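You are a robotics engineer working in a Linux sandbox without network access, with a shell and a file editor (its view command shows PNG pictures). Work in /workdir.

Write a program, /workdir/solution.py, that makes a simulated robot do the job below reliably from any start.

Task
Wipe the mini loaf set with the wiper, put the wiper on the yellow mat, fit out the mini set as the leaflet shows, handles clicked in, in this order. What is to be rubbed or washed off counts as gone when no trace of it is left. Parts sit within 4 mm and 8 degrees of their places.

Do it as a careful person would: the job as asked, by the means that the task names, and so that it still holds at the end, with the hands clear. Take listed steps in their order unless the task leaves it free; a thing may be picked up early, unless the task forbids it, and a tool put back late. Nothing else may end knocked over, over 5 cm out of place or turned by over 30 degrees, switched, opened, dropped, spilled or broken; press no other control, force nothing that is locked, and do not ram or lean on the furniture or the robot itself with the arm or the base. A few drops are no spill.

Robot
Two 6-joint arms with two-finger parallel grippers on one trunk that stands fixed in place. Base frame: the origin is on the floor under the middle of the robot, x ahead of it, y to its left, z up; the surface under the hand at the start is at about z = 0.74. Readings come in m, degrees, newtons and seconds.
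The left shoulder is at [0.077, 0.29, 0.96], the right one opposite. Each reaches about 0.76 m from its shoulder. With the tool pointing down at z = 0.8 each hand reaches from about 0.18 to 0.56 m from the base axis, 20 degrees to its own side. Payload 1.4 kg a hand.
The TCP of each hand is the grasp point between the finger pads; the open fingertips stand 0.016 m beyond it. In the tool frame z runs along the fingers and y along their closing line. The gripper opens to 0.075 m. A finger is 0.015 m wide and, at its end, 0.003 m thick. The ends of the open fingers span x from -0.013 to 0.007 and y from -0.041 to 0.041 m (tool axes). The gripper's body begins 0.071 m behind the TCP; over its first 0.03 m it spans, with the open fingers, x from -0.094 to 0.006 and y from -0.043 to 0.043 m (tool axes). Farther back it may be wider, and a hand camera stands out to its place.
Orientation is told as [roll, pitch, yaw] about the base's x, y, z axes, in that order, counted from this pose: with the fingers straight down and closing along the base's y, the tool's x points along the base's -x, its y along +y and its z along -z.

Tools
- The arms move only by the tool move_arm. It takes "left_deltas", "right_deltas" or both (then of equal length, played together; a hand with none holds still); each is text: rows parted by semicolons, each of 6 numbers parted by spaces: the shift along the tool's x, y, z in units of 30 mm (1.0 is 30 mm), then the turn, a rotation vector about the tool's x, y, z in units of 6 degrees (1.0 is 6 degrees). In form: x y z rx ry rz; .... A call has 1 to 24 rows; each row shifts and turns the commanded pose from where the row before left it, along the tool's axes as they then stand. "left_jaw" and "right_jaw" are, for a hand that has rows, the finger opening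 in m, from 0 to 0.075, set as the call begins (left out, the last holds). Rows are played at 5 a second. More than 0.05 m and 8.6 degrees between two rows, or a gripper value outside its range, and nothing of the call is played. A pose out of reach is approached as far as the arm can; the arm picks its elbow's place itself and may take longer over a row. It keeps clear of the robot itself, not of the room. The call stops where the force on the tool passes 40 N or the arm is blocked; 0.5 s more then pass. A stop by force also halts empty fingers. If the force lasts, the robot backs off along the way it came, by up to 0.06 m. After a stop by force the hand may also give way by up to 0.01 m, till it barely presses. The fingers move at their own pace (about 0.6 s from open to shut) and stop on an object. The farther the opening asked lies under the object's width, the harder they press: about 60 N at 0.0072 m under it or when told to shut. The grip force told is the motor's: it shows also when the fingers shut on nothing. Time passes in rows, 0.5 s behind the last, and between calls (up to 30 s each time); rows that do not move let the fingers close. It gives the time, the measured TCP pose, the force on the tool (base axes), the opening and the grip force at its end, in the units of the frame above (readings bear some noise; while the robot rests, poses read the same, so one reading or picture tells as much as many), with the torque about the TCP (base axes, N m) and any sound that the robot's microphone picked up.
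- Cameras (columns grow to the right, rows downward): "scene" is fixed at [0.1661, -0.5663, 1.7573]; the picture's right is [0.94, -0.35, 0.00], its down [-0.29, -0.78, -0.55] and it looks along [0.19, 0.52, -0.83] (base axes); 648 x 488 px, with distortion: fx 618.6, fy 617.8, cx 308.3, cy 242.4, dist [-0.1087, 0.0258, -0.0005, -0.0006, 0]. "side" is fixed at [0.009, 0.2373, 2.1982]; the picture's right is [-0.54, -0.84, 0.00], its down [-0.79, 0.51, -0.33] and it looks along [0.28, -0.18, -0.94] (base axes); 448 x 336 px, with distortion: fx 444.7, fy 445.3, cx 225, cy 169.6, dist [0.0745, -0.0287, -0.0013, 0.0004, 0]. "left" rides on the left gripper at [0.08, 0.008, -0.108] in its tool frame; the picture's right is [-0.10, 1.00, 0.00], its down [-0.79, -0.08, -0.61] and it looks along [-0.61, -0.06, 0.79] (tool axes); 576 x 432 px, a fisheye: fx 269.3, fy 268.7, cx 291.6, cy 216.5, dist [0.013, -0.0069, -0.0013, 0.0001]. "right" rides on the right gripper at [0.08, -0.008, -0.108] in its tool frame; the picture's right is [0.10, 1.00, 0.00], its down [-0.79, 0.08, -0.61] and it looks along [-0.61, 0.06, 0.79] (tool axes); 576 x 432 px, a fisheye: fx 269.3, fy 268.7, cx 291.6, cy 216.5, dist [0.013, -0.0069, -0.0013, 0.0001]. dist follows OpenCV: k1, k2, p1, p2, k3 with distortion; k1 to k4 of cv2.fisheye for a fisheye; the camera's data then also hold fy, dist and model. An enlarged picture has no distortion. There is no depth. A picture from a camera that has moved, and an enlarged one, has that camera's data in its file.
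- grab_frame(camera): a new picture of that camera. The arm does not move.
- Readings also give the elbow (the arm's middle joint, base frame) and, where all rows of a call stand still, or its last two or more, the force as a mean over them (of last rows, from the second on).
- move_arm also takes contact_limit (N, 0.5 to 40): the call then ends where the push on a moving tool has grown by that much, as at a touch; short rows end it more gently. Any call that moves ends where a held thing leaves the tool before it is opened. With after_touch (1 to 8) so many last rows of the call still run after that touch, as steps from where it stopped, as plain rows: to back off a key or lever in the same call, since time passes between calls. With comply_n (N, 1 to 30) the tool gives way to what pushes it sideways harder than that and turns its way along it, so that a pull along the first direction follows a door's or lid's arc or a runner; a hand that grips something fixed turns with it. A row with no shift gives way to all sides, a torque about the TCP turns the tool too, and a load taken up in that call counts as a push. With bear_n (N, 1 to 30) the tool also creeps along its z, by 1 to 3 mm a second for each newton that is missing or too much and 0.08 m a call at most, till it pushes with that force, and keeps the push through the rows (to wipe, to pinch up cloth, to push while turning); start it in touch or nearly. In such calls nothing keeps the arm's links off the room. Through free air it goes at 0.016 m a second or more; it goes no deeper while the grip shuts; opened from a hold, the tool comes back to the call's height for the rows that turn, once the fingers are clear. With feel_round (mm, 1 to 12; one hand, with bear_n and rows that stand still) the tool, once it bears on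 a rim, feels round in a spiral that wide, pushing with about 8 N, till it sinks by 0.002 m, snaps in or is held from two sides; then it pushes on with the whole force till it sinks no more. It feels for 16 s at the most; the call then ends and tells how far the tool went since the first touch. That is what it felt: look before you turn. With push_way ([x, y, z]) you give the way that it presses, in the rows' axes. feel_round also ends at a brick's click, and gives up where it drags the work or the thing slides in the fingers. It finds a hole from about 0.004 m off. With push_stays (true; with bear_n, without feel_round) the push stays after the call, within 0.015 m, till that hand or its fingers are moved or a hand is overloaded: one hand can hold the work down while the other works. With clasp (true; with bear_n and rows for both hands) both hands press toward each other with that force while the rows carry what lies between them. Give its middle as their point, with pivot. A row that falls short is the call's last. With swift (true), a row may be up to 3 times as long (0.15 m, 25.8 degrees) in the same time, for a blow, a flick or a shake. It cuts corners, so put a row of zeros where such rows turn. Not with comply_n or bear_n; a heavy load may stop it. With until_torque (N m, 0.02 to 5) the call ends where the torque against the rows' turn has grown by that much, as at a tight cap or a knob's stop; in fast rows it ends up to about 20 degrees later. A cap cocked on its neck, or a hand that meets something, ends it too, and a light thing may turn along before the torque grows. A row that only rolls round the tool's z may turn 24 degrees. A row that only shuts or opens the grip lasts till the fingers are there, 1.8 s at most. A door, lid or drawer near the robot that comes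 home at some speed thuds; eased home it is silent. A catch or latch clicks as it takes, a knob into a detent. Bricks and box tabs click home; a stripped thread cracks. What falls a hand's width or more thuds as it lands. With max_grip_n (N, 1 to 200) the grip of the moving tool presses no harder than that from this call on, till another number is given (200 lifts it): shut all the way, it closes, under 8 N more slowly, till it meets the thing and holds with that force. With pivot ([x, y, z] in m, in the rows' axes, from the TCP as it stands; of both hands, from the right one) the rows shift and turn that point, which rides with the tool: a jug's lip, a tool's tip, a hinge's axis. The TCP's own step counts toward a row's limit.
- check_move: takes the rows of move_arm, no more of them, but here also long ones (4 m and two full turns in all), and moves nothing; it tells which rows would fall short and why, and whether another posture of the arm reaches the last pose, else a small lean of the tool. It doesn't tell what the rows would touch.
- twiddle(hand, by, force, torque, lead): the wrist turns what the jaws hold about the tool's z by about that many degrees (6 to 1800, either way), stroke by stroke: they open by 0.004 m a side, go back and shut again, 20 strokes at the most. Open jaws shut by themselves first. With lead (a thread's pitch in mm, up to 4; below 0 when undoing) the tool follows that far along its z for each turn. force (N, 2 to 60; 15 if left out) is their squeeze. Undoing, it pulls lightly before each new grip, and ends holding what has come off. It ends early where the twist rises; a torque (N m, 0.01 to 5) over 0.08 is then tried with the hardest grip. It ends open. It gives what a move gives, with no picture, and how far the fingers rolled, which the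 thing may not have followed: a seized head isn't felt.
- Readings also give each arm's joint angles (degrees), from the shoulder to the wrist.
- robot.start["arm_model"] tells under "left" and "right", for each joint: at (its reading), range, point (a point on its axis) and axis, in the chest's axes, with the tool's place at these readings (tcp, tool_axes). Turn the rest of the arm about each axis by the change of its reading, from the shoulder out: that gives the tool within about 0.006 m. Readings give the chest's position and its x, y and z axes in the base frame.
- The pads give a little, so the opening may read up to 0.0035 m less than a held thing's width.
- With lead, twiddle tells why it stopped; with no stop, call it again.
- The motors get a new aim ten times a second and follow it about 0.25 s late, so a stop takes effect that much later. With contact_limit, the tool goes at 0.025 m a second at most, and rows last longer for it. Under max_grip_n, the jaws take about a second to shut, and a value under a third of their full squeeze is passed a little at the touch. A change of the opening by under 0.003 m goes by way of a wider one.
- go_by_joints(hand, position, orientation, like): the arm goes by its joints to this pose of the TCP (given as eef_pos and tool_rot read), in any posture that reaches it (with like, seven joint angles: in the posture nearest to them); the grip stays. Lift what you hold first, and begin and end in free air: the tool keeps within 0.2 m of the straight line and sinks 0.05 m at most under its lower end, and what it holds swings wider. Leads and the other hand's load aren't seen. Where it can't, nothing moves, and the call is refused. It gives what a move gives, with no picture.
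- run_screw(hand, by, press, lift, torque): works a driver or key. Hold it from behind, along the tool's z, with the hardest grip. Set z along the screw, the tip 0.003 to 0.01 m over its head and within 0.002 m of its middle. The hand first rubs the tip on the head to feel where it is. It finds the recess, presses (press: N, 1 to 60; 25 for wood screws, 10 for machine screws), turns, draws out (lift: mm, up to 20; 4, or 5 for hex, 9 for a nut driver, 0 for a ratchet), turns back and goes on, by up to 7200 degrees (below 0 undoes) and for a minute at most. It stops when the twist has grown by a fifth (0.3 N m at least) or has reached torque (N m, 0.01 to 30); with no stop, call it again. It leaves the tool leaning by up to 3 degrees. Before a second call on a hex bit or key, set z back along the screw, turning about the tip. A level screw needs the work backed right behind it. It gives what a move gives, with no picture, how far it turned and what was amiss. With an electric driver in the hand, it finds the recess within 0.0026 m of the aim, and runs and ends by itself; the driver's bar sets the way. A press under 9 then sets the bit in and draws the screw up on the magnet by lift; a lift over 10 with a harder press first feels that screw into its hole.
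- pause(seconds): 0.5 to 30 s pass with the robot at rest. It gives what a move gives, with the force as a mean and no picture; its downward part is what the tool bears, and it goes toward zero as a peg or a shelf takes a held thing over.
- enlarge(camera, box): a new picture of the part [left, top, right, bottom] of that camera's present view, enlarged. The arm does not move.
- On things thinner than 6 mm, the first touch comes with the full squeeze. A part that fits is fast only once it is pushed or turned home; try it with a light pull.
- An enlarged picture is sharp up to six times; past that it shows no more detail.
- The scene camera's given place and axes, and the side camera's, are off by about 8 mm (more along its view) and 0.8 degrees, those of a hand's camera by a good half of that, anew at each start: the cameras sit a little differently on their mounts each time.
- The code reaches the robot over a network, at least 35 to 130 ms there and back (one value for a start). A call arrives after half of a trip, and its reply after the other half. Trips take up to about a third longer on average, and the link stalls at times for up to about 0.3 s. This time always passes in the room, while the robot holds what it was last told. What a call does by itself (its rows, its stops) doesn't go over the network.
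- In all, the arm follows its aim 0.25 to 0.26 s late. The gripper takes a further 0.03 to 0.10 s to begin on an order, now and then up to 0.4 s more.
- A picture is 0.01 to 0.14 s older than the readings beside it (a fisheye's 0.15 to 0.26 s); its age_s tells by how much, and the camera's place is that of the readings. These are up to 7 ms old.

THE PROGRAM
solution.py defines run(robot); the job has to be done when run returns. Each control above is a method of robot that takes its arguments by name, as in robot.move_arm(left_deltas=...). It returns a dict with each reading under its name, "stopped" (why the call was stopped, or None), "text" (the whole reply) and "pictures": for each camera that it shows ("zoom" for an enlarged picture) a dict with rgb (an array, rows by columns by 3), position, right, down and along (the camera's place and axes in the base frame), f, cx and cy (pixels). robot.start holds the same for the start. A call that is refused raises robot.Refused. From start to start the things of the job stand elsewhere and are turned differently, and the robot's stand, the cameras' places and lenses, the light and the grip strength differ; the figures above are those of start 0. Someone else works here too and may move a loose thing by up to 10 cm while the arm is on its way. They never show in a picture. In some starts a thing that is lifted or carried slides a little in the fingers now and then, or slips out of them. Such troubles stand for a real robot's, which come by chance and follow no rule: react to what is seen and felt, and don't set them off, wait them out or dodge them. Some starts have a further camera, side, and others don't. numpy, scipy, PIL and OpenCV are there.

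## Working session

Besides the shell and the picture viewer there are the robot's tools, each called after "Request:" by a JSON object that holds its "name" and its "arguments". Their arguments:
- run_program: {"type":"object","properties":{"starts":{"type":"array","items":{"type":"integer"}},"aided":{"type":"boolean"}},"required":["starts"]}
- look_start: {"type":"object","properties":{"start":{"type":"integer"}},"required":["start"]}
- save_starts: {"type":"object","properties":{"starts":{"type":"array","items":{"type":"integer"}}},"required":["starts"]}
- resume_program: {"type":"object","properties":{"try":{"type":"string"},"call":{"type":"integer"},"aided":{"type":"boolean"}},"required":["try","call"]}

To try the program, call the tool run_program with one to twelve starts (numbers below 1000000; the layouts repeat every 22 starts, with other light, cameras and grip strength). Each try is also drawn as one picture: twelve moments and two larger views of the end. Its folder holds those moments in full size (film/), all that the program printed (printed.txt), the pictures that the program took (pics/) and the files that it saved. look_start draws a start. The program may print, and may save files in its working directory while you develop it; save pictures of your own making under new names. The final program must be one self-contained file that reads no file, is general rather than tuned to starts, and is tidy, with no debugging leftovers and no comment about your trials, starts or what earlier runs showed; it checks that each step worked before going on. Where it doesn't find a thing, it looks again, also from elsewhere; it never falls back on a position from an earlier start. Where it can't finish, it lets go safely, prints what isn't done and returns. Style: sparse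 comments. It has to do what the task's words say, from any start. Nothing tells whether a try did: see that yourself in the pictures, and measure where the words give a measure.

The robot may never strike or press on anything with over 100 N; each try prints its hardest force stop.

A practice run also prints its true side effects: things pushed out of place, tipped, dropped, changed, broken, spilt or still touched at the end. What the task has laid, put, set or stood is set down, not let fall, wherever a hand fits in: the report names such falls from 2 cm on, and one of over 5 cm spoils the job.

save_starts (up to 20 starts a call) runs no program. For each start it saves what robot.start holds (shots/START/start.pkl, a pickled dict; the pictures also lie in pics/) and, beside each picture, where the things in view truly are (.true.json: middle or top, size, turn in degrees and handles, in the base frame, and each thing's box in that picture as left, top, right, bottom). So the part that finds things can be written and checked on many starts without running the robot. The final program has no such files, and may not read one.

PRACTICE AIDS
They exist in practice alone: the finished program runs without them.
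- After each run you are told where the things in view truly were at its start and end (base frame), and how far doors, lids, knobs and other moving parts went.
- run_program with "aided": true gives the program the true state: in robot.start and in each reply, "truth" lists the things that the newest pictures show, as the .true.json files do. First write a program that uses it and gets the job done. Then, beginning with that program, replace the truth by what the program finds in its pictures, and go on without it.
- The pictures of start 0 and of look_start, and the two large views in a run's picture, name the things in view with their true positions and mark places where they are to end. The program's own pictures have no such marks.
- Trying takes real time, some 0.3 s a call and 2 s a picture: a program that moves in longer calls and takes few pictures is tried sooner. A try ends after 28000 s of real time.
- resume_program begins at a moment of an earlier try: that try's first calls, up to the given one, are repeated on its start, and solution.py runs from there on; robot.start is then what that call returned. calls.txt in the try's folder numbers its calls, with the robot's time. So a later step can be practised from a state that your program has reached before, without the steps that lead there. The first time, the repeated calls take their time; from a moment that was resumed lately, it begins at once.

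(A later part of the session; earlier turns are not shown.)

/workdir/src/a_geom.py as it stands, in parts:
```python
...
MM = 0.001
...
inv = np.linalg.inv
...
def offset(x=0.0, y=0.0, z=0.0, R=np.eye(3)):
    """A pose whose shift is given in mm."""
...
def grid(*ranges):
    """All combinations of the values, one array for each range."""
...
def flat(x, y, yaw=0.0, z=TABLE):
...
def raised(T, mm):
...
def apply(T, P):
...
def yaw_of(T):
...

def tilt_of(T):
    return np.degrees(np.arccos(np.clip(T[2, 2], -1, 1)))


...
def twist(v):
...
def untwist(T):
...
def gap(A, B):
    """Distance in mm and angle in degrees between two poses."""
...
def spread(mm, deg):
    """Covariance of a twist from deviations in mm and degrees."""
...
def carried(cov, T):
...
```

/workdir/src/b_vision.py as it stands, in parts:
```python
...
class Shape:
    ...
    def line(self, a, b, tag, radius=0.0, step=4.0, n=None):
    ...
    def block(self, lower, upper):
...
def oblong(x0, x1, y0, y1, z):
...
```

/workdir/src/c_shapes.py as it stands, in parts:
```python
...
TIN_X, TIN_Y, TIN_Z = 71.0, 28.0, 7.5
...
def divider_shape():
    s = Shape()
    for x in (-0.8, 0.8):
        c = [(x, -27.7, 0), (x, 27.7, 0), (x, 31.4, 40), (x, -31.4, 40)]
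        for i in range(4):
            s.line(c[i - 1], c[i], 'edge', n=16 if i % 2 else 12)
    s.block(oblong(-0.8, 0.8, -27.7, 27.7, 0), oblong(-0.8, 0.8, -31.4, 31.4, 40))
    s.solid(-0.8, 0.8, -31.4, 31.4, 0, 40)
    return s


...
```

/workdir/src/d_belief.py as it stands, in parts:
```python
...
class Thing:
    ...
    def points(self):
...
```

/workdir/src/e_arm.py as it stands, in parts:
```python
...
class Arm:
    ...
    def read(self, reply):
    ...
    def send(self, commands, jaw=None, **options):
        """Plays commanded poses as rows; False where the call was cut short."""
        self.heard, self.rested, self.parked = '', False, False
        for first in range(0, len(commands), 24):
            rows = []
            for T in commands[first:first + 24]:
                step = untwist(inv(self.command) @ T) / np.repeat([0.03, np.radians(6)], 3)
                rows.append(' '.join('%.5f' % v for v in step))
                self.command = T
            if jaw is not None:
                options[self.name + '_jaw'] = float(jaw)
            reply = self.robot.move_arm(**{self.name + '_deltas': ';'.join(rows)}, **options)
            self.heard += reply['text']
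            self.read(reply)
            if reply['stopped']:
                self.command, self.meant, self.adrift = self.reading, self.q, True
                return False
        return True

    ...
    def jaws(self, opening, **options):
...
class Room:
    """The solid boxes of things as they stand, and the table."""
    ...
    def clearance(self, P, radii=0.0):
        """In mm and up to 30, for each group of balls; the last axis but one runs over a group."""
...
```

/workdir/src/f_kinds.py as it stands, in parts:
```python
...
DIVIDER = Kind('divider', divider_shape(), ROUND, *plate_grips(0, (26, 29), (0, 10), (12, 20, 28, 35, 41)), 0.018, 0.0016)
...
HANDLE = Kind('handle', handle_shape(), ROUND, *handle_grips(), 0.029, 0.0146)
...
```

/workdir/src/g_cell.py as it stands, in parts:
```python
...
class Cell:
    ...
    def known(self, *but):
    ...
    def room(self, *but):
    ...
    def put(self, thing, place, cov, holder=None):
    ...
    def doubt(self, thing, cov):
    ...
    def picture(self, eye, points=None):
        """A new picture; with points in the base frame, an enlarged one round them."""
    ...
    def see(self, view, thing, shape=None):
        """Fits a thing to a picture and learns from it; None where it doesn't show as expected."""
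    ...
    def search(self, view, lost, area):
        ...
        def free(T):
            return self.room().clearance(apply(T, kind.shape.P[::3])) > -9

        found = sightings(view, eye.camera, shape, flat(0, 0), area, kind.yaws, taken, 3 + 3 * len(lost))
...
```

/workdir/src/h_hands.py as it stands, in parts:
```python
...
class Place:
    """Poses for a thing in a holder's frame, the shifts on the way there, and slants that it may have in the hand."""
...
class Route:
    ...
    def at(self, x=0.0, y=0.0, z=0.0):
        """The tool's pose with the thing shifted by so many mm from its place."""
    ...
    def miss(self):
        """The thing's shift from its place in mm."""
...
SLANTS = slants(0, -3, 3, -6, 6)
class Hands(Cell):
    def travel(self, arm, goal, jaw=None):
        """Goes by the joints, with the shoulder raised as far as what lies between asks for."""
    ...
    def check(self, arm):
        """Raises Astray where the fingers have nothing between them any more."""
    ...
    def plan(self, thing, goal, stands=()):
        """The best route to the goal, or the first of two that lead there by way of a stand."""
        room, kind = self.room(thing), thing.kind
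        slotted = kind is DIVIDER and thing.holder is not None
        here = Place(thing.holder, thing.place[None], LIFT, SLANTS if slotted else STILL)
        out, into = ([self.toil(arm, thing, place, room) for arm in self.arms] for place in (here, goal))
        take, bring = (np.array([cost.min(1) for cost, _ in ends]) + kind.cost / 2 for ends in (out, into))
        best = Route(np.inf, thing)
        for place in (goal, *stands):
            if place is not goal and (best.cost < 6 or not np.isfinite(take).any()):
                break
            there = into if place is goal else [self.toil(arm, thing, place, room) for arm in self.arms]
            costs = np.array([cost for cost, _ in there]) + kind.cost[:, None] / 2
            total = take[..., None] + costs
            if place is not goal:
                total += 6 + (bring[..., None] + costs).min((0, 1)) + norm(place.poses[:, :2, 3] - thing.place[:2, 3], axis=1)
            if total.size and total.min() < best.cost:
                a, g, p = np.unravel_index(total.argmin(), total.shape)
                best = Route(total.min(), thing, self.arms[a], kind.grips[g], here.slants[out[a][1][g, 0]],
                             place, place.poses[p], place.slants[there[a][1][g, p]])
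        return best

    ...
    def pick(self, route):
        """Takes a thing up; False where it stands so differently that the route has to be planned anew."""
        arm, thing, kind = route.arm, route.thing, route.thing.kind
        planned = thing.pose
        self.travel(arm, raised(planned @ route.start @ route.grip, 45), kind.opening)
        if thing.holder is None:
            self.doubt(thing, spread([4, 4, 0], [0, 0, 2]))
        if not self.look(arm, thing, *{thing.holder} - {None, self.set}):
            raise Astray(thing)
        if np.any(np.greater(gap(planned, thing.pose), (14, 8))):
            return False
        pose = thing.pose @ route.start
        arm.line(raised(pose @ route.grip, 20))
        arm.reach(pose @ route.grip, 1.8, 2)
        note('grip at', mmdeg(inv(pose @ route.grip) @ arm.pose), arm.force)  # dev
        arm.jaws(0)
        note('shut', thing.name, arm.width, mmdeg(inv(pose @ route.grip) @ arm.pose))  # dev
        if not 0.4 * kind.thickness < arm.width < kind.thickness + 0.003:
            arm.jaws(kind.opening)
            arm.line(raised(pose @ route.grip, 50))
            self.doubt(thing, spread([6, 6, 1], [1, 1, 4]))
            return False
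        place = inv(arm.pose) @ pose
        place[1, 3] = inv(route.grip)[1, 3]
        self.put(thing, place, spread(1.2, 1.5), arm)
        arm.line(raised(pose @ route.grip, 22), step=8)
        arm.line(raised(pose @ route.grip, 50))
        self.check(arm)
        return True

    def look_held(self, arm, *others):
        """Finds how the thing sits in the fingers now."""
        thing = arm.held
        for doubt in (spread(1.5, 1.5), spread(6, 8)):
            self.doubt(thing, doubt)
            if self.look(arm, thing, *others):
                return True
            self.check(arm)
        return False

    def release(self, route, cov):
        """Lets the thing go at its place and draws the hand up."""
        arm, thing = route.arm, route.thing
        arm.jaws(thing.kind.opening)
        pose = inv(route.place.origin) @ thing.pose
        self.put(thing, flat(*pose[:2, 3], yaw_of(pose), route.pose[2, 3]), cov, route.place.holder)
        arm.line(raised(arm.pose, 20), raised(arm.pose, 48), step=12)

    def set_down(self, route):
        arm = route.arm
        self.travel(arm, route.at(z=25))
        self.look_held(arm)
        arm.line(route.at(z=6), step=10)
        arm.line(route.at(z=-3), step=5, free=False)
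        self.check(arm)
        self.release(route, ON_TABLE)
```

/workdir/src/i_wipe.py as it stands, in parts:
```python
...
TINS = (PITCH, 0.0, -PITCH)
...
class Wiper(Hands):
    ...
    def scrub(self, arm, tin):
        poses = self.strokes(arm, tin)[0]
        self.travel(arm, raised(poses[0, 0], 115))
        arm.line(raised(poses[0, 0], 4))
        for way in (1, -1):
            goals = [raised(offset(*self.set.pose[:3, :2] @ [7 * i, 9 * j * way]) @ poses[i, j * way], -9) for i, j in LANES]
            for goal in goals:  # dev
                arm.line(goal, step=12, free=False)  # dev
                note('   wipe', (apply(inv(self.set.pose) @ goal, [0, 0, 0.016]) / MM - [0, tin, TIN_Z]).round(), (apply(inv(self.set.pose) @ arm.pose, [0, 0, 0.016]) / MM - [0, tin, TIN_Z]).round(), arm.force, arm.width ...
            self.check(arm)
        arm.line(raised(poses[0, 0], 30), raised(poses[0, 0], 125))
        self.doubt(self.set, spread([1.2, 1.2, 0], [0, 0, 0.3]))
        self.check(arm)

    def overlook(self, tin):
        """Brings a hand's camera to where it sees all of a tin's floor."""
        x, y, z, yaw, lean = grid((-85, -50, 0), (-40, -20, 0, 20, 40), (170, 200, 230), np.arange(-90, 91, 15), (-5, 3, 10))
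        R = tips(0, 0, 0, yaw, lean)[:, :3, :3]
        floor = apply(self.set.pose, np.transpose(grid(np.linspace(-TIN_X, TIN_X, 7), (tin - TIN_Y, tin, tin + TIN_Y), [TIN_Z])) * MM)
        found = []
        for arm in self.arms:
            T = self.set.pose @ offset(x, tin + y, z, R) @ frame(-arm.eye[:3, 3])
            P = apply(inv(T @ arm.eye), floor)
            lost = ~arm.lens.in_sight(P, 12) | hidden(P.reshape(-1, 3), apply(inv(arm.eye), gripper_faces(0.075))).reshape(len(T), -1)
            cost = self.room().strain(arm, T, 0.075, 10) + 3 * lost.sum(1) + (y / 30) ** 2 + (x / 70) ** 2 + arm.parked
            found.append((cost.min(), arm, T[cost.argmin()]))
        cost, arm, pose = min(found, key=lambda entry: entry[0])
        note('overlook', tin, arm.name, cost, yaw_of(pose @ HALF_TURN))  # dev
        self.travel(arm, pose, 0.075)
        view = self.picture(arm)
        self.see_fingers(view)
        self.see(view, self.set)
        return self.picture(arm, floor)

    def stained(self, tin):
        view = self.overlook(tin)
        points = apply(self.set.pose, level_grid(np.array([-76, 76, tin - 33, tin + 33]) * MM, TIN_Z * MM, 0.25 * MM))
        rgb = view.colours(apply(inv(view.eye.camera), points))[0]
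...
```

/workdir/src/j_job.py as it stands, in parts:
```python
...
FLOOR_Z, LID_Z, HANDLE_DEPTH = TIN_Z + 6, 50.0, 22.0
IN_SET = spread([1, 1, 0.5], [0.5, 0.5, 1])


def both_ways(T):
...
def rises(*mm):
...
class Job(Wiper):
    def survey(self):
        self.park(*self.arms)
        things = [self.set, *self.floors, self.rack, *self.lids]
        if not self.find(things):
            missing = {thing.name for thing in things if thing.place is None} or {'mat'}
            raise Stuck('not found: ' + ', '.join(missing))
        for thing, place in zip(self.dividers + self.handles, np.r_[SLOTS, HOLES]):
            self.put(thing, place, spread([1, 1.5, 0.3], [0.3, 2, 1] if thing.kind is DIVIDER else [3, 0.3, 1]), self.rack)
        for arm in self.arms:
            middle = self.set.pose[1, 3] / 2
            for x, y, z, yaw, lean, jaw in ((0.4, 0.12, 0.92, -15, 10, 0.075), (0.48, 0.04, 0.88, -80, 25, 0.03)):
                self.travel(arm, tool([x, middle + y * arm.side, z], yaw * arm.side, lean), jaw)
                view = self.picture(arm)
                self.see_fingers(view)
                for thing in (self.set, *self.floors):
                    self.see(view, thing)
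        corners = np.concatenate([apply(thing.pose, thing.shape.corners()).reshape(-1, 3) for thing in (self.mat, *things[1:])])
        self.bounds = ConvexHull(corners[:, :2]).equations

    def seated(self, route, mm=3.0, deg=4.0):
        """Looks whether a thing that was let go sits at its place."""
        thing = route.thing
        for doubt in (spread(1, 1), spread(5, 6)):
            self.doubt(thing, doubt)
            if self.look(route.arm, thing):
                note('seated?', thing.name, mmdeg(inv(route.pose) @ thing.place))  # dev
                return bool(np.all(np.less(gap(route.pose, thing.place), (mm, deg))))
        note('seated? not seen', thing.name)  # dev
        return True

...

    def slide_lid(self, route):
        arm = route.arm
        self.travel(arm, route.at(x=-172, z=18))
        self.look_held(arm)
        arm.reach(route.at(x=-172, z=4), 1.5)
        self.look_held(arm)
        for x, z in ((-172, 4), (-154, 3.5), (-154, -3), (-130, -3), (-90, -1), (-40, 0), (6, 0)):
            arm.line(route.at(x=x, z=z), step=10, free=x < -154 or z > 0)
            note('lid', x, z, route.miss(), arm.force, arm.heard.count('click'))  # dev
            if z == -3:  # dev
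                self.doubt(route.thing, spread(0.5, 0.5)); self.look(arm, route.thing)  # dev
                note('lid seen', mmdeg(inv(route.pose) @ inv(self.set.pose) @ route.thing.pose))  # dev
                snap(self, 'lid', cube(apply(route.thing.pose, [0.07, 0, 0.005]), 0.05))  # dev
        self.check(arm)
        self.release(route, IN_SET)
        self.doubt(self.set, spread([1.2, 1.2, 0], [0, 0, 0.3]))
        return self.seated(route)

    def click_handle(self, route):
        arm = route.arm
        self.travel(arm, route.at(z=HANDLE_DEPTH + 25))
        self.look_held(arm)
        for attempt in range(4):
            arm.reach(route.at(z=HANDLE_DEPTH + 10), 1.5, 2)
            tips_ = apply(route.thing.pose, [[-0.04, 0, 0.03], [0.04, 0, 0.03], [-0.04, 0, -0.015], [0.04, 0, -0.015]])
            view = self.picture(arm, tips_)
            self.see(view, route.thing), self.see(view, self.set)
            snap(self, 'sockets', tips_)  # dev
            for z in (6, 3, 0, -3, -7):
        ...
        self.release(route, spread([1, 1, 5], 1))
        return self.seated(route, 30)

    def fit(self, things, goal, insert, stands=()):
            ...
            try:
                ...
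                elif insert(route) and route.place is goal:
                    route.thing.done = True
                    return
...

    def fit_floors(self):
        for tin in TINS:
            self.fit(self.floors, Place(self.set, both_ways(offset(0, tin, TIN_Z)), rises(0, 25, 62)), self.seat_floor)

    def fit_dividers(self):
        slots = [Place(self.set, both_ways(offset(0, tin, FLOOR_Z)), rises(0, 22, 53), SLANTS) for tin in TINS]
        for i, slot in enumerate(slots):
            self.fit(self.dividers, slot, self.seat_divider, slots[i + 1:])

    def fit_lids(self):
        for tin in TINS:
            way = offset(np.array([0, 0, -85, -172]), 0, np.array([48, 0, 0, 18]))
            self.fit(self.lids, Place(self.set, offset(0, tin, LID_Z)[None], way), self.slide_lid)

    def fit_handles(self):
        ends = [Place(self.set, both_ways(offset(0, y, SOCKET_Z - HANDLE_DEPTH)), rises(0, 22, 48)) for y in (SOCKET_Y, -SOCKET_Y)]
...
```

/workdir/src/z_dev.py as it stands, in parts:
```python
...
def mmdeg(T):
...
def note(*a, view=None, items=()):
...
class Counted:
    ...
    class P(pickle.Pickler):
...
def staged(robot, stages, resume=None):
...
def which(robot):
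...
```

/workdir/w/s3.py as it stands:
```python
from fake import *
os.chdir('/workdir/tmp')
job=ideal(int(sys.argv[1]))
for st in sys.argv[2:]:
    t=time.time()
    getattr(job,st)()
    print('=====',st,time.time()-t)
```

```bash
cd /workdir/runs/016_start3 && python3 ../../mont.py /workdir/tmp/a.png 3 0.85 1 v120_70.jpg v129_73.jpg v139_76.jpg v146_79.jpg v051_33.jpg v116_66.jpg
```

```text
(no output)
```

View /workdir/tmp/a.png

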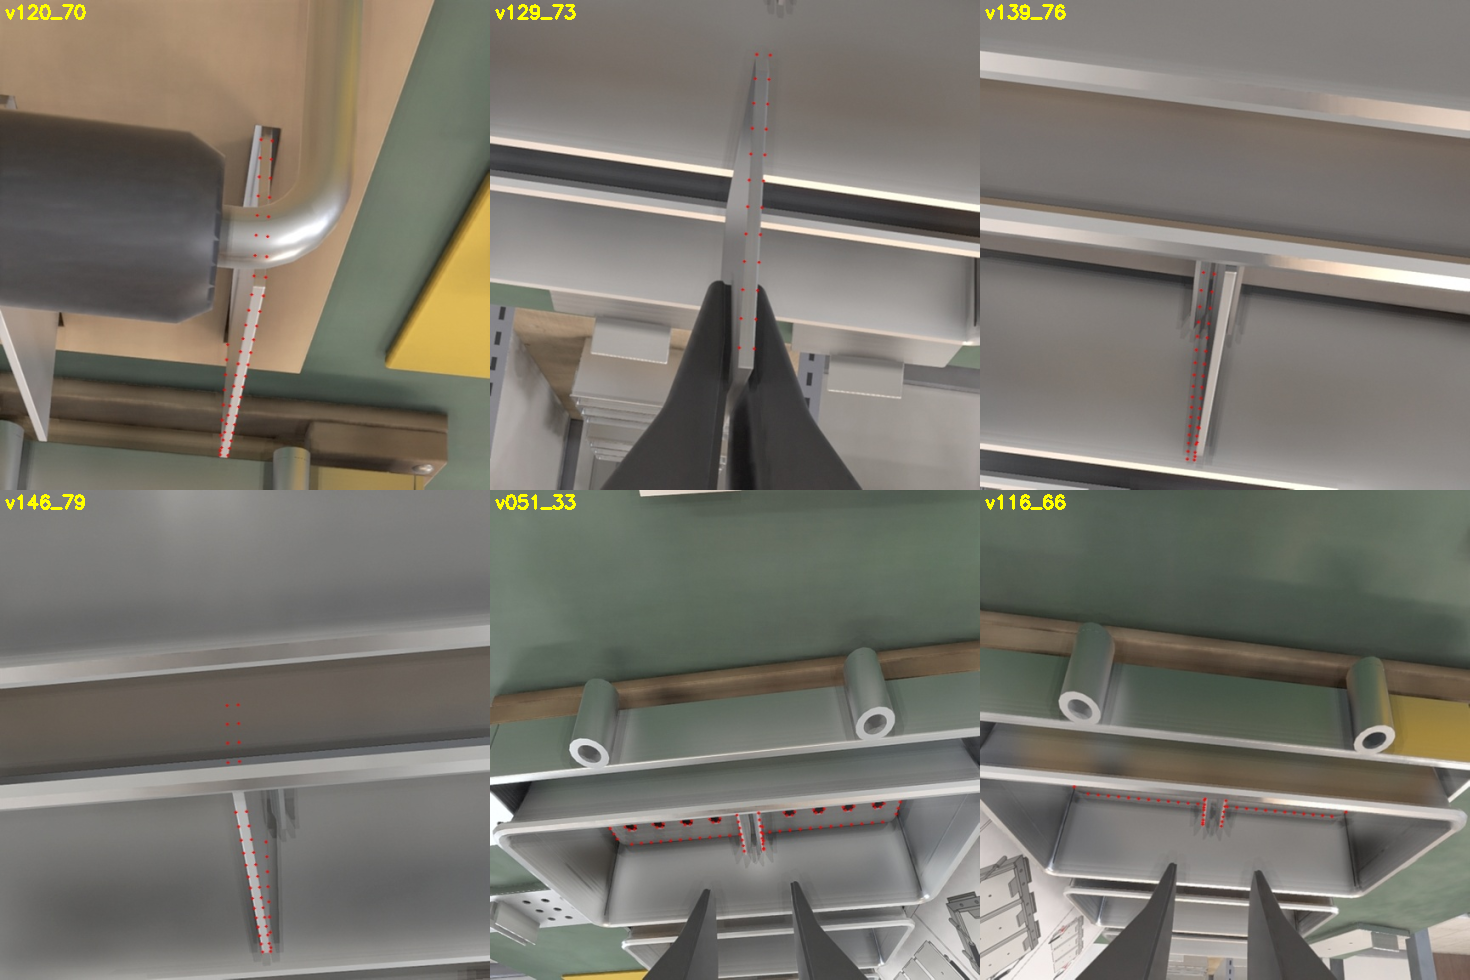

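```bash
cd /workdir && cat > ed.py <<'EOF'
def sub(name, *pairs):
    p='/workdir/src/'+[f for f in __import__('os').listdir('/workdir/src') if f.startswith(name+'_')][0]
    s=open(p).read()
    for a,b in zip(pairs[::2],pairs[1::2]):
        assert s.count(a)==1,(s.count(a),a)
        s=s.replace(a,b)
    open(p,'w').write(s)
def between(name,start,end,new):
    p='/workdir/src/'+[f for f in __import__('os').listdir('/workdir/src') if f.startswith(name+'_')][0]
    s=open(p).read(); assert s.count(start)==1,start
    i=s.index(start); j=s.index(end,i+1) if end else len(s)
    open(p,'w').write(s[:i]+new+s[j:])
EOF
python3 - <<'EOF'
from ed import *
sub('e',"float(jaw)","float(np.clip(jaw, 0, 0.075))")
sub('g',"""            return self.room().clearance(apply(T, kind.shape.P[::3])) > -9
""","""            return Room(self.known(self.mat), 0).clearance(apply(T, [[0, 0, 0.003]])) > 10
""")
sub('c',"""    s.block(oblong(-0.8, 0.8, -27.7, 27.7, 0),""","""    for _, y, z in c:
        s.line((-0.5, y, z), (0.5, y, z), 'corner', n=5)
    s.block(oblong(-0.8, 0.8, -27.7, 27.7, 0),""")
sub('h',"""        pose = thing.pose @ route.start
""","""        pose = here.origin @ upright(thing.place) @ route.start
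""","""        planned = thing.pose
""","""        here = Place(thing.holder, None)
        planned = here.origin @ upright(thing.place)
""","""gap(planned, thing.pose), (14, 8))""","""gap(planned, here.origin @ upright(thing.place)), (14, 8))""",
"""here = Place(thing.holder, thing.place[None],""","""here = Place(thing.holder, upright(thing.place)[None],""",
"""        place = inv(arm.pose) @ pose
        place[1, 3] = inv(route.grip)[1, 3]
        self.put(thing, place, spread(1.2, 1.5), arm)
""","""        # the pads square the thing up; it keeps only its shift and turn in their plane
        slip = untwist(inv(arm.pose) @ pose @ route.grip) * [1, 0, 1, 0, 1, 0]
        self.put(thing, twist(slip) @ inv(route.grip), spread(0.1, 0.1), arm)
        self.doubt_grip(thing, 1)
""",
"""        for doubt in (spread(1.5, 1.5), spread(6, 8)):
            self.doubt(thing, doubt)
""","""        for mm in (1, 6):
            self.doubt_grip(thing, mm)
""",
"""    def look_held(self""","""    def doubt_grip(self, thing, mm):
        \"\"\"Allows for sliding and turning between the pads, and for rolling where the thing is round.\"\"\"
        self.doubt(thing, carried(spread([mm, 0.15, mm], [0.3, 1.3 * mm, 0.3]), inv(thing.place) @ offset(z=10)))
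        if thing.kind is HANDLE:
            self.doubt(thing, carried(spread(0, [1.3 * mm, 0, 0]), offset(z=61)))

    def look_held(self""")
between('h',"    def release(self","    def set_down","""    def release(self, route, cov, pose=None):
        \"\"\"Lets the thing go at its place and draws the hand up.\"\"\"
        arm, thing = route.arm, route.thing
        arm.jaws(thing.kind.opening)
        self.put(thing, route.pose, cov, route.place.holder)
        arm.line(raised(arm.pose, 20), raised(arm.pose, 48), step=12)

""")
sub('h',"def release(self, route, cov, pose=None)","def release(self, route, cov)")
sub('a',"def tilt_of(T):","""def upright(T):
    return flat(*T[:2, 3], yaw_of(T), T[2, 3])


def tilt_of(T):""")
between('j',"    def seated(self","    def slide_lid","""    def inspect(self, things):
        \"\"\"Looks from above whether the things sit at their places; those that don't count as not done.\"\"\"
        arm = self.overlook(0)
        for thing in things:
            self.doubt(thing, spread(0.7, 0.7))
            seen = self.see(self.picture(arm, thing.points()), thing)
            note('inspect', thing.name, bool(seen), mmdeg(inv(thing.goal) @ thing.place))  # dev

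    def lower(self, route, *heights, x=0.0):
        \"\"\"Goes down by steps and presses lightly; tells how many mm the thing stays above its place.\"\"\"
        arm = route.arm
        for z in heights:
            arm.line(route.at(x=x, z=z), step=9 if z > 0 else 5, free=z > 0)
            note('lower', route.thing.name, z, route.miss(), arm.force)  # dev
        self.check(arm)
        return route.miss()[2]

    def seat_floor(self, route):
        self.travel(route.arm, route.at(z=62))
        self.look_held(route.arm)
        left = self.lower(route, 25, 8, -4)
        self.release(route, IN_SET)
        return left < 4

    def seat_divider(self, route):
        arm = route.arm
        self.travel(arm, route.at(z=53))
        self.look_held(arm)
        for x in (0, 1.8, -1.8, 3.6, -3.6):
            if self.lower(route, 32, 25, 20, -4, x=x) < 13:
                break
        self.release(route, IN_SLOT)
        return True

""")
sub('j',"IN_SET = spread([1, 1, 0.5], [0.5, 0.5, 1])","IN_SET = spread([1, 1, 0.5], [0.5, 0.5, 1])\nIN_SLOT = spread([0.7, 0.7, 0.3], [0.3, 4, 1])",
"spread([1, 1.5, 0.3], [0.3, 2, 1] if thing.kind is DIVIDER else [3, 0.3, 1])","IN_SLOT if thing.kind is DIVIDER else spread([0.6, 0.6, 0.3], [3, 0.3, 1])",
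"""        self.doubt(self.set, spread([1.2, 1.2, 0], [0, 0, 0.3]))
        return self.seated(route)""","""        self.doubt(self.set, spread([1.2, 1.2, 0], [0, 0, 0.3]))
        return True""",
"        return self.seated(route, 30)","        return True",
"route.thing.done = True","route.thing.done, route.thing.goal = True, route.pose",
""", self.seat_floor)
""",""", self.seat_floor)
        self.inspect(self.floors)
""",
"""        slots = [Place(self.set, both_ways(offset(0, tin, FLOOR_Z)), rises(0, 22, 53), SLANTS) for tin in TINS]
""","""        floors = sorted((floor.place for floor in self.floors), key=lambda T: -T[1, 3])
        slots = [Place(self.set, both_ways(flat(T[0, 3], tin * MM, yaw_of(T), FLOOR_Z * MM)), rises(0, 22, 53), SLANTS)
                 for tin, T in zip(TINS, floors)]
""",
""", slots[i + 1:])
""",""", slots[i + 1:])
        self.inspect(self.dividers)
""",
""", self.slide_lid)
""",""", self.slide_lid)
        self.inspect(self.lids)
""")
sub('i',"""        return self.picture(arm, floor)

    def stained(self, tin):
        view = self.overlook(tin)
""","""        return arm

    def stained(self, tin):
        view = self.picture(self.overlook(tin), self.tin_floor(tin))
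""","""        floor = apply(self.set.pose, np.transpose(grid(np.linspace(-TIN_X, TIN_X, 7), (tin - TIN_Y, tin, tin + TIN_Y), [TIN_Z])) * MM)
        found = []
""","""        floor, found = self.tin_floor(tin), []
""","""    def overlook(self""","""    def tin_floor(self, tin):
        return apply(self.set.pose, np.transpose(grid(np.linspace(-TIN_X, TIN_X, 7), (tin - TIN_Y, tin, tin + TIN_Y), [TIN_Z])) * MM)

    def overlook(self""")
EOF
cat > w/r1.py <<'EOF'


def run(robot):
    i = which(robot)
    staged(robot, ['survey', note_truth] + {3: ['fit_floors', 'fit_dividers'], 4: ['fit_lids'], 7: ['fit_handles'], 6: ['fit_handles']}.get(i, ['wipe']))
EOF
./mk w/r1.py; ./py w/s3.py 3 fit_floors fit_dividers fit_lids fit_handles 2>&1 | grep -E 'ROUTE|===|Error|line' | cut -c1-200
```

```text
1794 solution.py
0 0s ROUTE false floor left [0.3, 0.3, 0.3] direct from [352. 152. 740.] 5 tip [ 0.  0. 13.] dir [ 0.   -0.45 -0.89] slant 0 0 to [ 0.  98.   7.5] 0
15 20s ROUTE false floor left [1.5, 1.5] direct from [354. -40. 740.] 7 tip [ 0.  0. 13.] dir [ 0.   -0.54 -0.84] slant 0 0 to [0.  0.  7.5] 0
27 37s ROUTE false floor right [1.7] direct from [354.  51. 740.] 2 tip [ 0.  0. 13.] dir [ 0.    0.54 -0.84] slant 0 0 to [  0.  -98.    7.5] 0
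===== fit_floors 1.211669683456421
50 76s ROUTE divider right [11.6, 12.0, 17.3] stand from [ 522. -174.  744.] 0 tip [ 0.  0. 26.] dir [ 0.    0.57 -0.82] slant 0 0 to [  0.  -98.   13.5] 0
66 102s ROUTE divider left [3.6] direct from [540.  -38.  753.5] 0 tip [ 0.  0. 26.] dir [ 0.   -0.66 -0.75] slant 3 0 to [ 0.  98.  13.5] 0
83 130s ROUTE divider right [6.4, 11.7] direct from [ 560. -174.  744.] 0 tip [ 0.  0. 26.] dir [ 0.    0.66 -0.75] slant 0 3 to [ 0.   0.  13.5] 0
99 157s ROUTE divider right [7.4] direct from [ 598. -174.  744.] 0 tip [ 0.  0. 26.] dir [ 0.    0.66 -0.75] slant 6 0 to [  0.  -98.   13.5] 0
===== fit_dividers 5.279962062835693
120 185s ROUTE lid left [0.3, inf, inf] direct from [328. 311. 740.] 75 tip [-82.3   0.   15.5] dir [ 0.   -0.28 -0.96] slant 0 0 to [ 0. 98. 50.] 0
143 212s ROUTE lid left [6.5, 7.2] stand from [458. 345. 740.] -84 tip [-82.3   0.   15.5] dir [ 0.    0.28 -0.96] slant 0 0 to [420. 295. 740.] -180
154 229s ROUTE lid left [0.3] direct from [420. 295. 740.] -180 tip [-82.3   0.   15.5] dir [ 0.   -0.28 -0.96] slant 0 0 to [ 0.  0. 50.] 0
178 262s ROUTE lid left [6.6] stand from [571. 331. 740.] -93 tip [-82.3   0.   15.5] dir [ 0.    0.42 -0.91] slant 0 0 to [330.  70. 740.] -68
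189 279s ROUTE lid right [0.1] direct from [330.  70. 740.] -68 tip [-82.3   0.   15.5] dir [ 0.    0.42 -0.91] slant 0 0 to [  0. -98.  50.] 0
===== fit_lids 3.0378763675689697
222 325s ROUTE handle right [5.0, 2.3] direct from [ 560. -286.  744.] 0 tip [-1.41  7.07 53.93] dir [ 0.62  0.56 -0.56] slant 0 0 to [  0.  151.9  24.7] 0
256 361s ROUTE handle right [0.1] direct from [ 560. -244.  744.] 0 tip [ 5.85  3.42 51.6 ] dir [ 0.47  0.3  -0.83] slant 0 0 to [   0.  -151.9   24.7] 0
===== fit_handles 1.6361844539642334
```

Request:
{"name": "run_program", "arguments": {"starts": [3,4,7,6,11,20], "aided": true}}

```text
start 3: the program ran to its end; ended at 170 s after 82 calls; force stops 0; side effects: none; picture: runs/017_start3/film.png
truly, at the start (base frame, m): wiper middle [0.384, -0.216, 0.751]; mini loaf set middle [0.54, 0.06, 0.772], turned -90.0 degrees; yellow mat top [0.385, -0.218, 0.744], turned -90.0 degrees; pierced false floor middle [0.352, 0.152, 0.752], turned -85.0 degrees; tin divider middle [0.522, -0.174, 0.764], turned -90.0 degrees; mini sliding lid middle [0.328, 0.311, 0.755], turned -15.0 degrees; pierced false floor middle [0.354, 0.051, 0.752], turned -88.0 degrees; tin divider middle [0.56, -0.174, 0.764], turned -90.0 degrees; mini sliding lid middle [0.458, 0.345, 0.755], turned -174.0 degrees; pierced false floor middle [0.354, -0.04, 0.752], turned -83.0 degrees; tin divider middle [0.598, -0.174, 0.764], turned -90.0 degrees; mini sliding lid middle [0.571, 0.331, 0.755], turned 177.0 degrees; carrying handle middle [0.56, -0.244, 0.778], turned -90.0 degrees; carrying handle middle [0.56, -0.286, 0.778], turned -90.0 degrees; red spacer middle [0.325, -0.565, 0.752], turned 180.0 degrees; five-hole plate middle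 [0.385, -0.435, 0.748], turned -65.0 degrees
truly, at the end (base frame, m): wiper middle [0.384, -0.216, 0.751]; mini loaf set middle [0.541, 0.06, 0.772], turned -90.0 degrees; yellow mat top [0.385, -0.218, 0.744], turned -90.0 degrees; pierced false floor middle [0.352, 0.152, 0.752], turned -85.0 degrees; tin divider middle [0.522, -0.174, 0.764], turned -90.0 degrees; mini sliding lid middle [0.328, 0.311, 0.755], turned -15.0 degrees; pierced false floor middle [0.354, 0.051, 0.752], turned -88.0 degrees; tin divider middle [0.56, -0.174, 0.764], turned -90.0 degrees; mini sliding lid middle [0.458, 0.345, 0.755], turned -174.0 degrees; pierced false floor middle [0.542, 0.158, 0.76], turned -91.0 degrees; tin divider middle [0.598, -0.174, 0.764], turned -90.0 degrees; mini sliding lid middle [0.571, 0.331, 0.755], turned 177.0 degrees; carrying handle middle [0.56, -0.244, 0.778], turned -90.0 degrees; carrying handle middle [0.56, -0.286, 0.778], turned -90.0 degrees; five-hole plate middle [0.385, -0.435, 0.748], turned -65.0 degrees; red spacer middle [0.325, -0.565, 0.752], turned 180.0 degrees
END fit_floors

start 4: the program ran to its end; ended at 71 s after 29 calls; force stops 0; side effects: none; picture: runs/017_start4/film.png
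truly, at the start (base frame, m): wiper middle [0.384, -0.266, 0.751]; mini loaf set middle [0.54, 0.01, 0.772], turned -90.0 degrees; yellow mat top [0.385, -0.268, 0.744], turned -90.0 degrees; pierced false floor middle [0.343, 0.106, 0.752], turned -95.0 degrees; tin divider middle [0.522, -0.224, 0.764], turned -90.0 degrees; mini sliding lid middle [0.342, 0.256, 0.755], turned 174.0 degrees; pierced false floor middle [0.336, 0.023, 0.752], turned -91.0 degrees; tin divider middle [0.56, -0.224, 0.764], turned -90.0 degrees; mini sliding lid middle [0.465, 0.285, 0.755], turned 174.0 degrees; pierced false floor middle [0.352, -0.066, 0.752], turned -87.0 degrees; tin divider middle [0.598, -0.224, 0.764], turned -90.0 degrees; mini sliding lid middle [0.581, 0.284, 0.755], turned -176.0 degrees; carrying handle middle [0.56, -0.294, 0.778], turned -90.0 degrees; carrying handle middle [0.56, -0.336, 0.778], turned -90.0 degrees; five-hole plate middle [0.385, -0.485, 0.748], turned -65.0 degrees; red spacer middle [0.325, -0.615, 0.752], turned 180.0 degrees
truly, at the end (base frame, m): wiper middle [0.384, -0.266, 0.751]; mini loaf set middle [0.54, 0.01, 0.772], turned -90.0 degrees; yellow mat top [0.385, -0.268, 0.744], turned -90.0 degrees; pierced false floor middle [0.343, 0.106, 0.752], turned -95.0 degrees; tin divider middle [0.522, -0.224, 0.764], turned -90.0 degrees; mini sliding lid middle [0.342, 0.256, 0.755], turned 174.0 degrees; pierced false floor middle [0.336, 0.023, 0.752], turned -91.0 degrees; tin divider middle [0.56, -0.224, 0.764], turned -90.0 degrees; mini sliding lid middle [0.465, 0.285, 0.755], turned 174.0 degrees; pierced false floor middle [0.352, -0.066, 0.752], turned -87.0 degrees; tin divider middle [0.598, -0.224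, 0.764], turned -90.0 degrees; mini sliding lid middle [0.581, 0.284, 0.755], turned -176.0 degrees; carrying handle middle [0.56, -0.294, 0.778], turned -90.0 degrees; carrying handle middle [0.56, -0.336, 0.778], turned -90.0 degrees; leaflet middle [0.749, -0.003, 0.873], turned -90.0 degrees
END fit_lids

start 7: the program ran to its end; ended at 191 s after 116 calls; force stops 0; side effects: none; picture: runs/017_start7/film.png
truly, at the start (base frame, m): wiper middle [0.384, -0.216, 0.751]; mini loaf set middle [0.54, 0.06, 0.772], turned -90.0 degrees; yellow mat top [0.385, -0.218, 0.744], turned -90.0 degrees; pierced false floor middle [0.338, 0.139, 0.752], turned 95.0 degrees; tin divider middle [0.522, -0.174, 0.764], turned -90.0 degrees; mini sliding lid middle [0.325, 0.337, 0.755], turned 174.0 degrees; pierced false floor middle [0.35, 0.053, 0.752], turned -95.0 degrees; tin divider middle [0.56, -0.174, 0.764], turned -90.0 degrees; mini sliding lid middle [0.451, 0.324, 0.755], turned -172.0 degrees; pierced false floor middle [0.349, -0.036, 0.752], turned -90.0 degrees; tin divider middle [0.598, -0.174, 0.764], turned -90.0 degrees; mini sliding lid middle [0.588, 0.353, 0.755], turned -179.0 degrees; carrying handle middle [0.56, -0.244, 0.778], turned -90.0 degrees; carrying handle middle [0.56, -0.286, 0.778], turned -90.0 degrees; red spacer middle [0.325, -0.565, 0.752], turned 180.0 degrees; five-hole plate middle [0.385, -0.435, 0.748], turned -65.0 degrees
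truly, at the end (base frame, m): wiper middle [0.384, -0.216, 0.751]; mini loaf set middle [0.541, 0.062, 0.772], turned -90.0 degrees; yellow mat top [0.385, -0.218, 0.744], turned -90.0 degrees; pierced false floor middle [0.338, 0.139, 0.752], turned 95.0 degrees; tin divider middle [0.522, -0.174, 0.764], turned -90.0 degrees; mini sliding lid middle [0.325, 0.337, 0.755], turned 174.0 degrees; pierced false floor middle [0.35, 0.053, 0.752], turned -95.0 degrees; tin divider middle [0.56, -0.174, 0.764], turned -90.0 degrees; mini sliding lid middle [0.451, 0.324, 0.755], turned -172.0 degrees; pierced false floor middle [0.349, -0.036, 0.752], turned -90.0 degrees; tin divider middle [0.598, -0.174, 0.764], turned -90.0 degrees; mini sliding lid middle [0.588, 0.353, 0.755], turned -179.0 degrees; carrying handle middle [0.56, -0.244, 0.778], turned -90.0 degrees; carrying handle middle [0.541, 0.214, 0.799], turned -90.0 degrees; red spacer middle [0.325, -0.565, 0.752], turned 180.0 degrees; short silver post middle [0.37, -0.625, 0.771], turned 180.0 degrees
END fit_handles

start 6: the program ran to its end; ended at 167 s after 77 calls; force stops 0; side effects: none; picture: runs/017_start6/film.png
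truly, at the start (base frame, m): wiper middle [0.384, -0.166, 0.751]; mini loaf set middle [0.54, 0.11, 0.772], turned -90.0 degrees; yellow mat top [0.385, -0.168, 0.744], turned -90.0 degrees; pierced false floor middle [0.355, 0.211, 0.752], turned -94.0 degrees; tin divider middle [0.522, -0.124, 0.764], turned -90.0 degrees; mini sliding lid middle [0.335, 0.35, 0.755], turned 169.0 degrees; pierced false floor middle [0.362, 0.118, 0.752], turned -88.0 degrees; tin divider middle [0.56, -0.124, 0.764], turned -90.0 degrees; mini sliding lid middle [0.465, 0.389, 0.755], turned 174.0 degrees; pierced false floor middle [0.346, 0.016, 0.752], turned -92.0 degrees; tin divider middle [0.598, -0.124, 0.764], turned -90.0 degrees; mini sliding lid middle [0.574, 0.386, 0.755], turned -180.0 degrees; carrying handle middle [0.56, -0.194, 0.778], turned -90.0 degrees; carrying handle middle [0.56, -0.236, 0.778], turned -90.0 degrees; red spacer middle [0.325, -0.515, 0.752], turned 180.0 degrees; five-hole plate middle [0.385, -0.385, 0.748], turned -65.0 degrees
truly, at the end (base frame, m): wiper middle [0.384, -0.166, 0.751]; mini loaf set middle [0.54, 0.11, 0.772], turned -90.0 degrees; yellow mat top [0.385, -0.168, 0.744], turned -90.0 degrees; pierced false floor middle [0.355, 0.211, 0.752], turned -94.0 degrees; tin divider middle [0.522, -0.124, 0.764], turned -90.0 degrees; mini sliding lid middle [0.335, 0.35, 0.755], turned 169.0 degrees; pierced false floor middle [0.362, 0.118, 0.752], turned -88.0 degrees; tin divider middle [0.56, -0.124, 0.764], turned -90.0 degrees; mini sliding lid middle [0.465, 0.389, 0.755], turned 174.0 degrees; pierced false floor middle [0.346, 0.016, 0.752], turned -92.0 degrees; tin divider middle [0.598, -0.124, 0.764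], turned -90.0 degrees; mini sliding lid middle [0.574, 0.386, 0.755], turned -180.0 degrees; carrying handle middle [0.56, -0.193, 0.778], turned -90.0 degrees; carrying handle middle [0.56, -0.236, 0.778], turned -90.0 degrees; red spacer middle [0.325, -0.515, 0.752], turned 180.0 degrees; short silver post middle [0.37, -0.575, 0.771], turned 180.0 degrees
END fit_handles

start 11: the program ran to its end; ended at 313 s after 154 calls; force stops 0; side effects: none; picture: runs/017_start11/film.png
truly, at the start (base frame, m): wiper middle [0.384, -0.116, 0.751]; mini loaf set middle [0.54, 0.16, 0.772], turned -90.0 degrees; yellow mat top [0.385, -0.118, 0.744], turned -90.0 degrees; pierced false floor middle [0.367, 0.255, 0.752], turned -92.0 degrees; tin divider middle [0.522, -0.074, 0.764], turned -90.0 degrees; mini sliding lid middle [0.316, 0.433, 0.755], turned 178.0 degrees; pierced false floor middle [0.329, 0.161, 0.752], turned 98.0 degrees; tin divider middle [0.56, -0.074, 0.764], turned -90.0 degrees; mini sliding lid middle [0.462, 0.421, 0.755], turned 178.0 degrees; pierced false floor middle [0.357, 0.044, 0.752], turned -90.0 degrees; tin divider middle [0.598, -0.074, 0.764], turned -90.0 degrees; mini sliding lid middle [0.578, 0.446, 0.755], turned 178.0 degrees; carrying handle middle [0.56, -0.144, 0.778], turned -90.0 degrees; carrying handle middle [0.56, -0.186, 0.778], turned -90.0 degrees; red spacer middle [0.325, -0.465, 0.752], turned -180.0 degrees; short silver post middle [0.37, -0.525, 0.771], turned -180.0 degrees
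truly, at the end (base frame, m): wiper middle [0.379, -0.13, 0.757]; mini loaf set middle [0.541, 0.158, 0.772], turned -90.0 degrees; yellow mat top [0.385, -0.118, 0.744], turned -90.0 degrees; pierced false floor middle [0.367, 0.255, 0.752], turned -92.0 degrees; tin divider middle [0.522, -0.074, 0.764], turned -90.0 degrees; mini sliding lid middle [0.316, 0.433, 0.755], turned 178.0 degrees; pierced false floor middle [0.329, 0.161, 0.752], turned 98.0 degrees; tin divider middle [0.56, -0.074, 0.764], turned -90.0 degrees; mini sliding lid middle [0.462, 0.421, 0.755], turned 178.0 degrees; pierced false floor middle [0.357, 0.044, 0.752], turned -90.0 degrees; tin divider middle [0.598, -0.074, 0.764], turned -90.0 degrees; mini sliding lid middle [0.578, 0.446, 0.755], turned 178.0 degrees; carrying handle middle [0.56, -0.144, 0.778], turned -90.0 degrees; carrying handle middle [0.56, -0.186, 0.778], turned -90.0 degrees; leaflet middle [0.75, 0.154, 0.873], turned -90.0 degrees; red spacer middle [0.325, -0.465, 0.752], turned -180.0 degrees
END wipe

start 20: the program ran to its end; ended at 358 s after 175 calls; force stops 0; side effects: none; picture: runs/017_start20/film.png
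truly, at the start (base frame, m): wiper middle [0.384, -0.316, 0.751]; mini loaf set middle [0.54, -0.04, 0.772], turned -90.0 degrees; yellow mat top [0.385, -0.318, 0.744], turned -90.0 degrees; pierced false floor middle [0.339, 0.084, 0.752], turned -87.0 degrees; tin divider middle [0.522, -0.274, 0.764], turned -90.0 degrees; mini sliding lid middle [0.327, 0.221, 0.755], turned -175.0 degrees; pierced false floor middle [0.354, -0.025, 0.752], turned -88.0 degrees; tin divider middle [0.56, -0.274, 0.764], turned -90.0 degrees; mini sliding lid middle [0.487, 0.222, 0.755], turned -175.0 degrees; pierced false floor middle [0.396, -0.158, 0.754], turned 18.0 degrees; tin divider middle [0.598, -0.274, 0.764], turned -90.0 degrees; mini sliding lid middle [0.657, 0.273, 0.755], turned 70.0 degrees; carrying handle middle [0.56, -0.344, 0.778], turned -90.0 degrees; carrying handle middle [0.56, -0.386, 0.778], turned -90.0 degrees; five-hole plate middle [0.385, -0.535, 0.748], turned -65.0 degrees; red spacer middle [0.325, -0.665, 0.752], turned 180.0 degrees
truly, at the end (base frame, m): wiper middle [0.373, -0.282, 0.754]; mini loaf set middle [0.541, -0.04, 0.772], turned -90.0 degrees; yellow mat top [0.385, -0.318, 0.744], turned -90.0 degrees; pierced false floor middle [0.339, 0.084, 0.752], turned -87.0 degrees; tin divider middle [0.522, -0.274, 0.764], turned -90.0 degrees; mini sliding lid middle [0.327, 0.221, 0.755], turned -175.0 degrees; pierced false floor middle [0.354, -0.025, 0.752], turned -88.0 degrees; tin divider middle [0.56, -0.274, 0.764], turned -90.0 degrees; mini sliding lid middle [0.487, 0.222, 0.755], turned -175.0 degrees; pierced false floor middle [0.396, -0.158, 0.754], turned 18.0 degrees; tin divider middle [0.598, -0.274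, 0.764], turned -90.0 degrees; mini sliding lid middle [0.657, 0.273, 0.755], turned 70.0 degrees; carrying handle middle [0.56, -0.344, 0.778], turned -90.0 degrees; carrying handle middle [0.56, -0.386, 0.778], turned -90.0 degrees; leaflet middle [0.747, -0.04, 0.873], turned -90.0 degrees; five-hole plate middle [0.385, -0.535, 0.748], turned -65.0 degrees
END wipe
```

```bash
cd /workdir; cat > lg <<'EOF'
#!/bin/bash
# lg RUN START [from-pattern] : the log without routine lines
f=$(ls -d /workdir/runs/$(printf %03d $1)_start$2)/log.txt
sed -n "/${3:-^}/,\$p" $f | grep -vE '^ +(File|~|\^)|^    [a-z(]|^$' | grep -vE "${HIDE:-zzzz}" | cut -c1-${W:-170}
EOF
chmod +x lg; HIDE='truth|travel' ./lg 17 3 'CHECKPOINT survey'; echo; HIDE='truth|see |travel' ./lg 17 4
```

```text
26 67s CHECKPOINT survey
26 67s ROUTE false floor left [0.6, 0.6, 0.6] direct from [353.65 -42.18 739.9 ] 7 tip [ 0.  0. 13.] dir [ 0.   -0.45 -0.89] slant 0 0 to [ 0.  98.   7.5] 0
32 83s see left w loaf set s 0.59 t 0.59 n 233 off 2.4 [ 0.8 -4.3 -0.6 -0.4 -0.2  0.1] [v032_25]
32 83s see left w false floor s 0.79 t 0.79 n 250 off 1.9 [-1.4  2.2  1.6  0.   0.1  0.1] [v032_26]
33 83s see left z false floor s 0.78 t 0.78 n 250 off 1.6 [ 0.1 -0.   0.7  0.1  0.  -0. ] [v033_27]
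35 88s grip at [ 0.41 -0.99  0.39  0.07  0.13 -0.09] [-1.2  0.9  0.7]
36 89s shut false floor 0.008 [ 1.11 -1.11  0.82  0.1   0.23 -0.02]
41 96s see left w loaf set s 0.59 t 0.59 n 379 off 1.1 [ 1.  -0.1 -0.1  0.1  0.  -0. ] [v041_28]
41 96s see left w false floor s 0.89 t 0.89 n 222 off 0.6 [ 0.  -0.2  0.6  0.   0.1 -0.2] [v041_29]
42 96s see left z false floor s 0.86 t 0.86 n 222 off 0.5 [ 0.1 -0.1  0.1 -0.  -0.1  0. ] [v042_30]
43 100s lower false floor 25 [-0.61  1.53 23.35] [ 1.7 -0.1  0.2]
44 101s TEXT ['stopped in row 2 (left hand): the held thing left the tool; the commanded pose is now the measured one']
44 101s lower false floor 8 [-0.45 -0.03 12.82] [ 0.1  0.6 -0.2]
45 102s lower false floor -4 [ 0.73 -0.86 10.12] [-3.2  1.4  4.6]
45 102s SLIPPED false floor 0.0 [540.32 153.59 757.68]
52 112s search scene false floor 0.14 [401.2  107.34] -87
54 112s search side false floor 0.33 [404.17 113.96] -86
58 128s see left w loaf set s 0.61 t 0.61 n 664 off 2.3 [ 2.1  0.6  0.2  0.2 -0.  -0.1] [v058_31]
61 132s see left w loaf set s 0.62 t 0.62 n 540 off 1.1 [-0.4  0.7  0.   0.1  0.1 -0.1] [v061_32]
64 138s see left w loaf set s 0.66 t 0.66 n 602 off 1.0 [ 0.5  0.  -0.6  0.1  0.1 -0.2] [v064_33]
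67 142s see left w loaf set s 0.67 t 0.67 n 492 off 0.8 [-0.1  0.2 -0.4  0.1  0.1 -0.1] [v067_34]
71 152s see right w loaf set s 0.60 t 0.60 n 591 off 2.3 [ 2.2 -0.8 -0.5 -0.1 -0.  -0.4] [v071_35]
72 152s search right false floor 0.37 [384.    93.54] -88
75 158s see right w loaf set s 0.56 t 0.56 n 482 off 2.0 [-1.   1.6  0.2  0.   0.2 -0.1] [v075_36]
76 158s search right false floor 0.23 [318.72  91.04] -85
79 165s see right w loaf set s 0.61 t 0.61 n 452 off 1.9 [-1.2 -1.7 -3.5 -0.2  0.3  0.1] [v079_37]
82 170s see right w loaf set s 0.63 t 0.63 n 618 off 1.2 [ 0.4 -0.5 -1.4 -0.1  0.2  0.1] [v082_38]
Traceback (most recent call last):
<run_path>.Astray: <<run_path>.Thing object at 0x7f6441b096e0>
During handling of the above exception, another exception occurred:
Traceback (most recent call last):
<run_path>.Stuck: a false floor is lost
82 170s FAILED fit_floors Stuck('a false floor is lost')
82 170s CHECKPOINT failed

6 10s search scene loaf set 0.70 [528.66  10.58] -0
7 10s search scene false floor 0.85 [333.21 106.85] -5
8 10s search scene false floor 0.82 [324.52  25.36] -2
9 10s search scene false floor 0.85 [339.32 -64.33] 3
10 10s search scene rack 0.56 [ 548.11 -225.55] -0
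11 10s search scene lid 0.81 [570.35 284.06] -86
12 10s search scene lid 0.83 [331.78 257.85] -96
13 10s search scene lid 0.27 [ 261.82 -281.67] -90
13 10s mat scene [ 372. -265.] [222. 192.] 90
15 10s search side lid 0.86 [461.93 281.73] -96
18 44s fingers left score 0.74 off 1.9 [-4.95 -1.74  0.52 -0.2  -0.2  -0.27]
21 51s fingers left score 0.80 off 0.9 [-0.29  0.01 -0.08 -0.   -0.17 -0.01]
26 64s fingers right score 0.76 off 1.8 [-4.07  1.99  3.13  0.22  0.29  0.16]
29 71s fingers right score 0.85 off 0.8 [-0.15 -0.02  0.07 -0.07 -0.14  0.09]
29 71s CHECKPOINT survey
29 71s ROUTE none
Traceback (most recent call last):
<run_path>.Stuck: no way to bring a lid
29 71s FAILED fit_lids Stuck('no way to bring a lid')
29 71s CHECKPOINT failed
```

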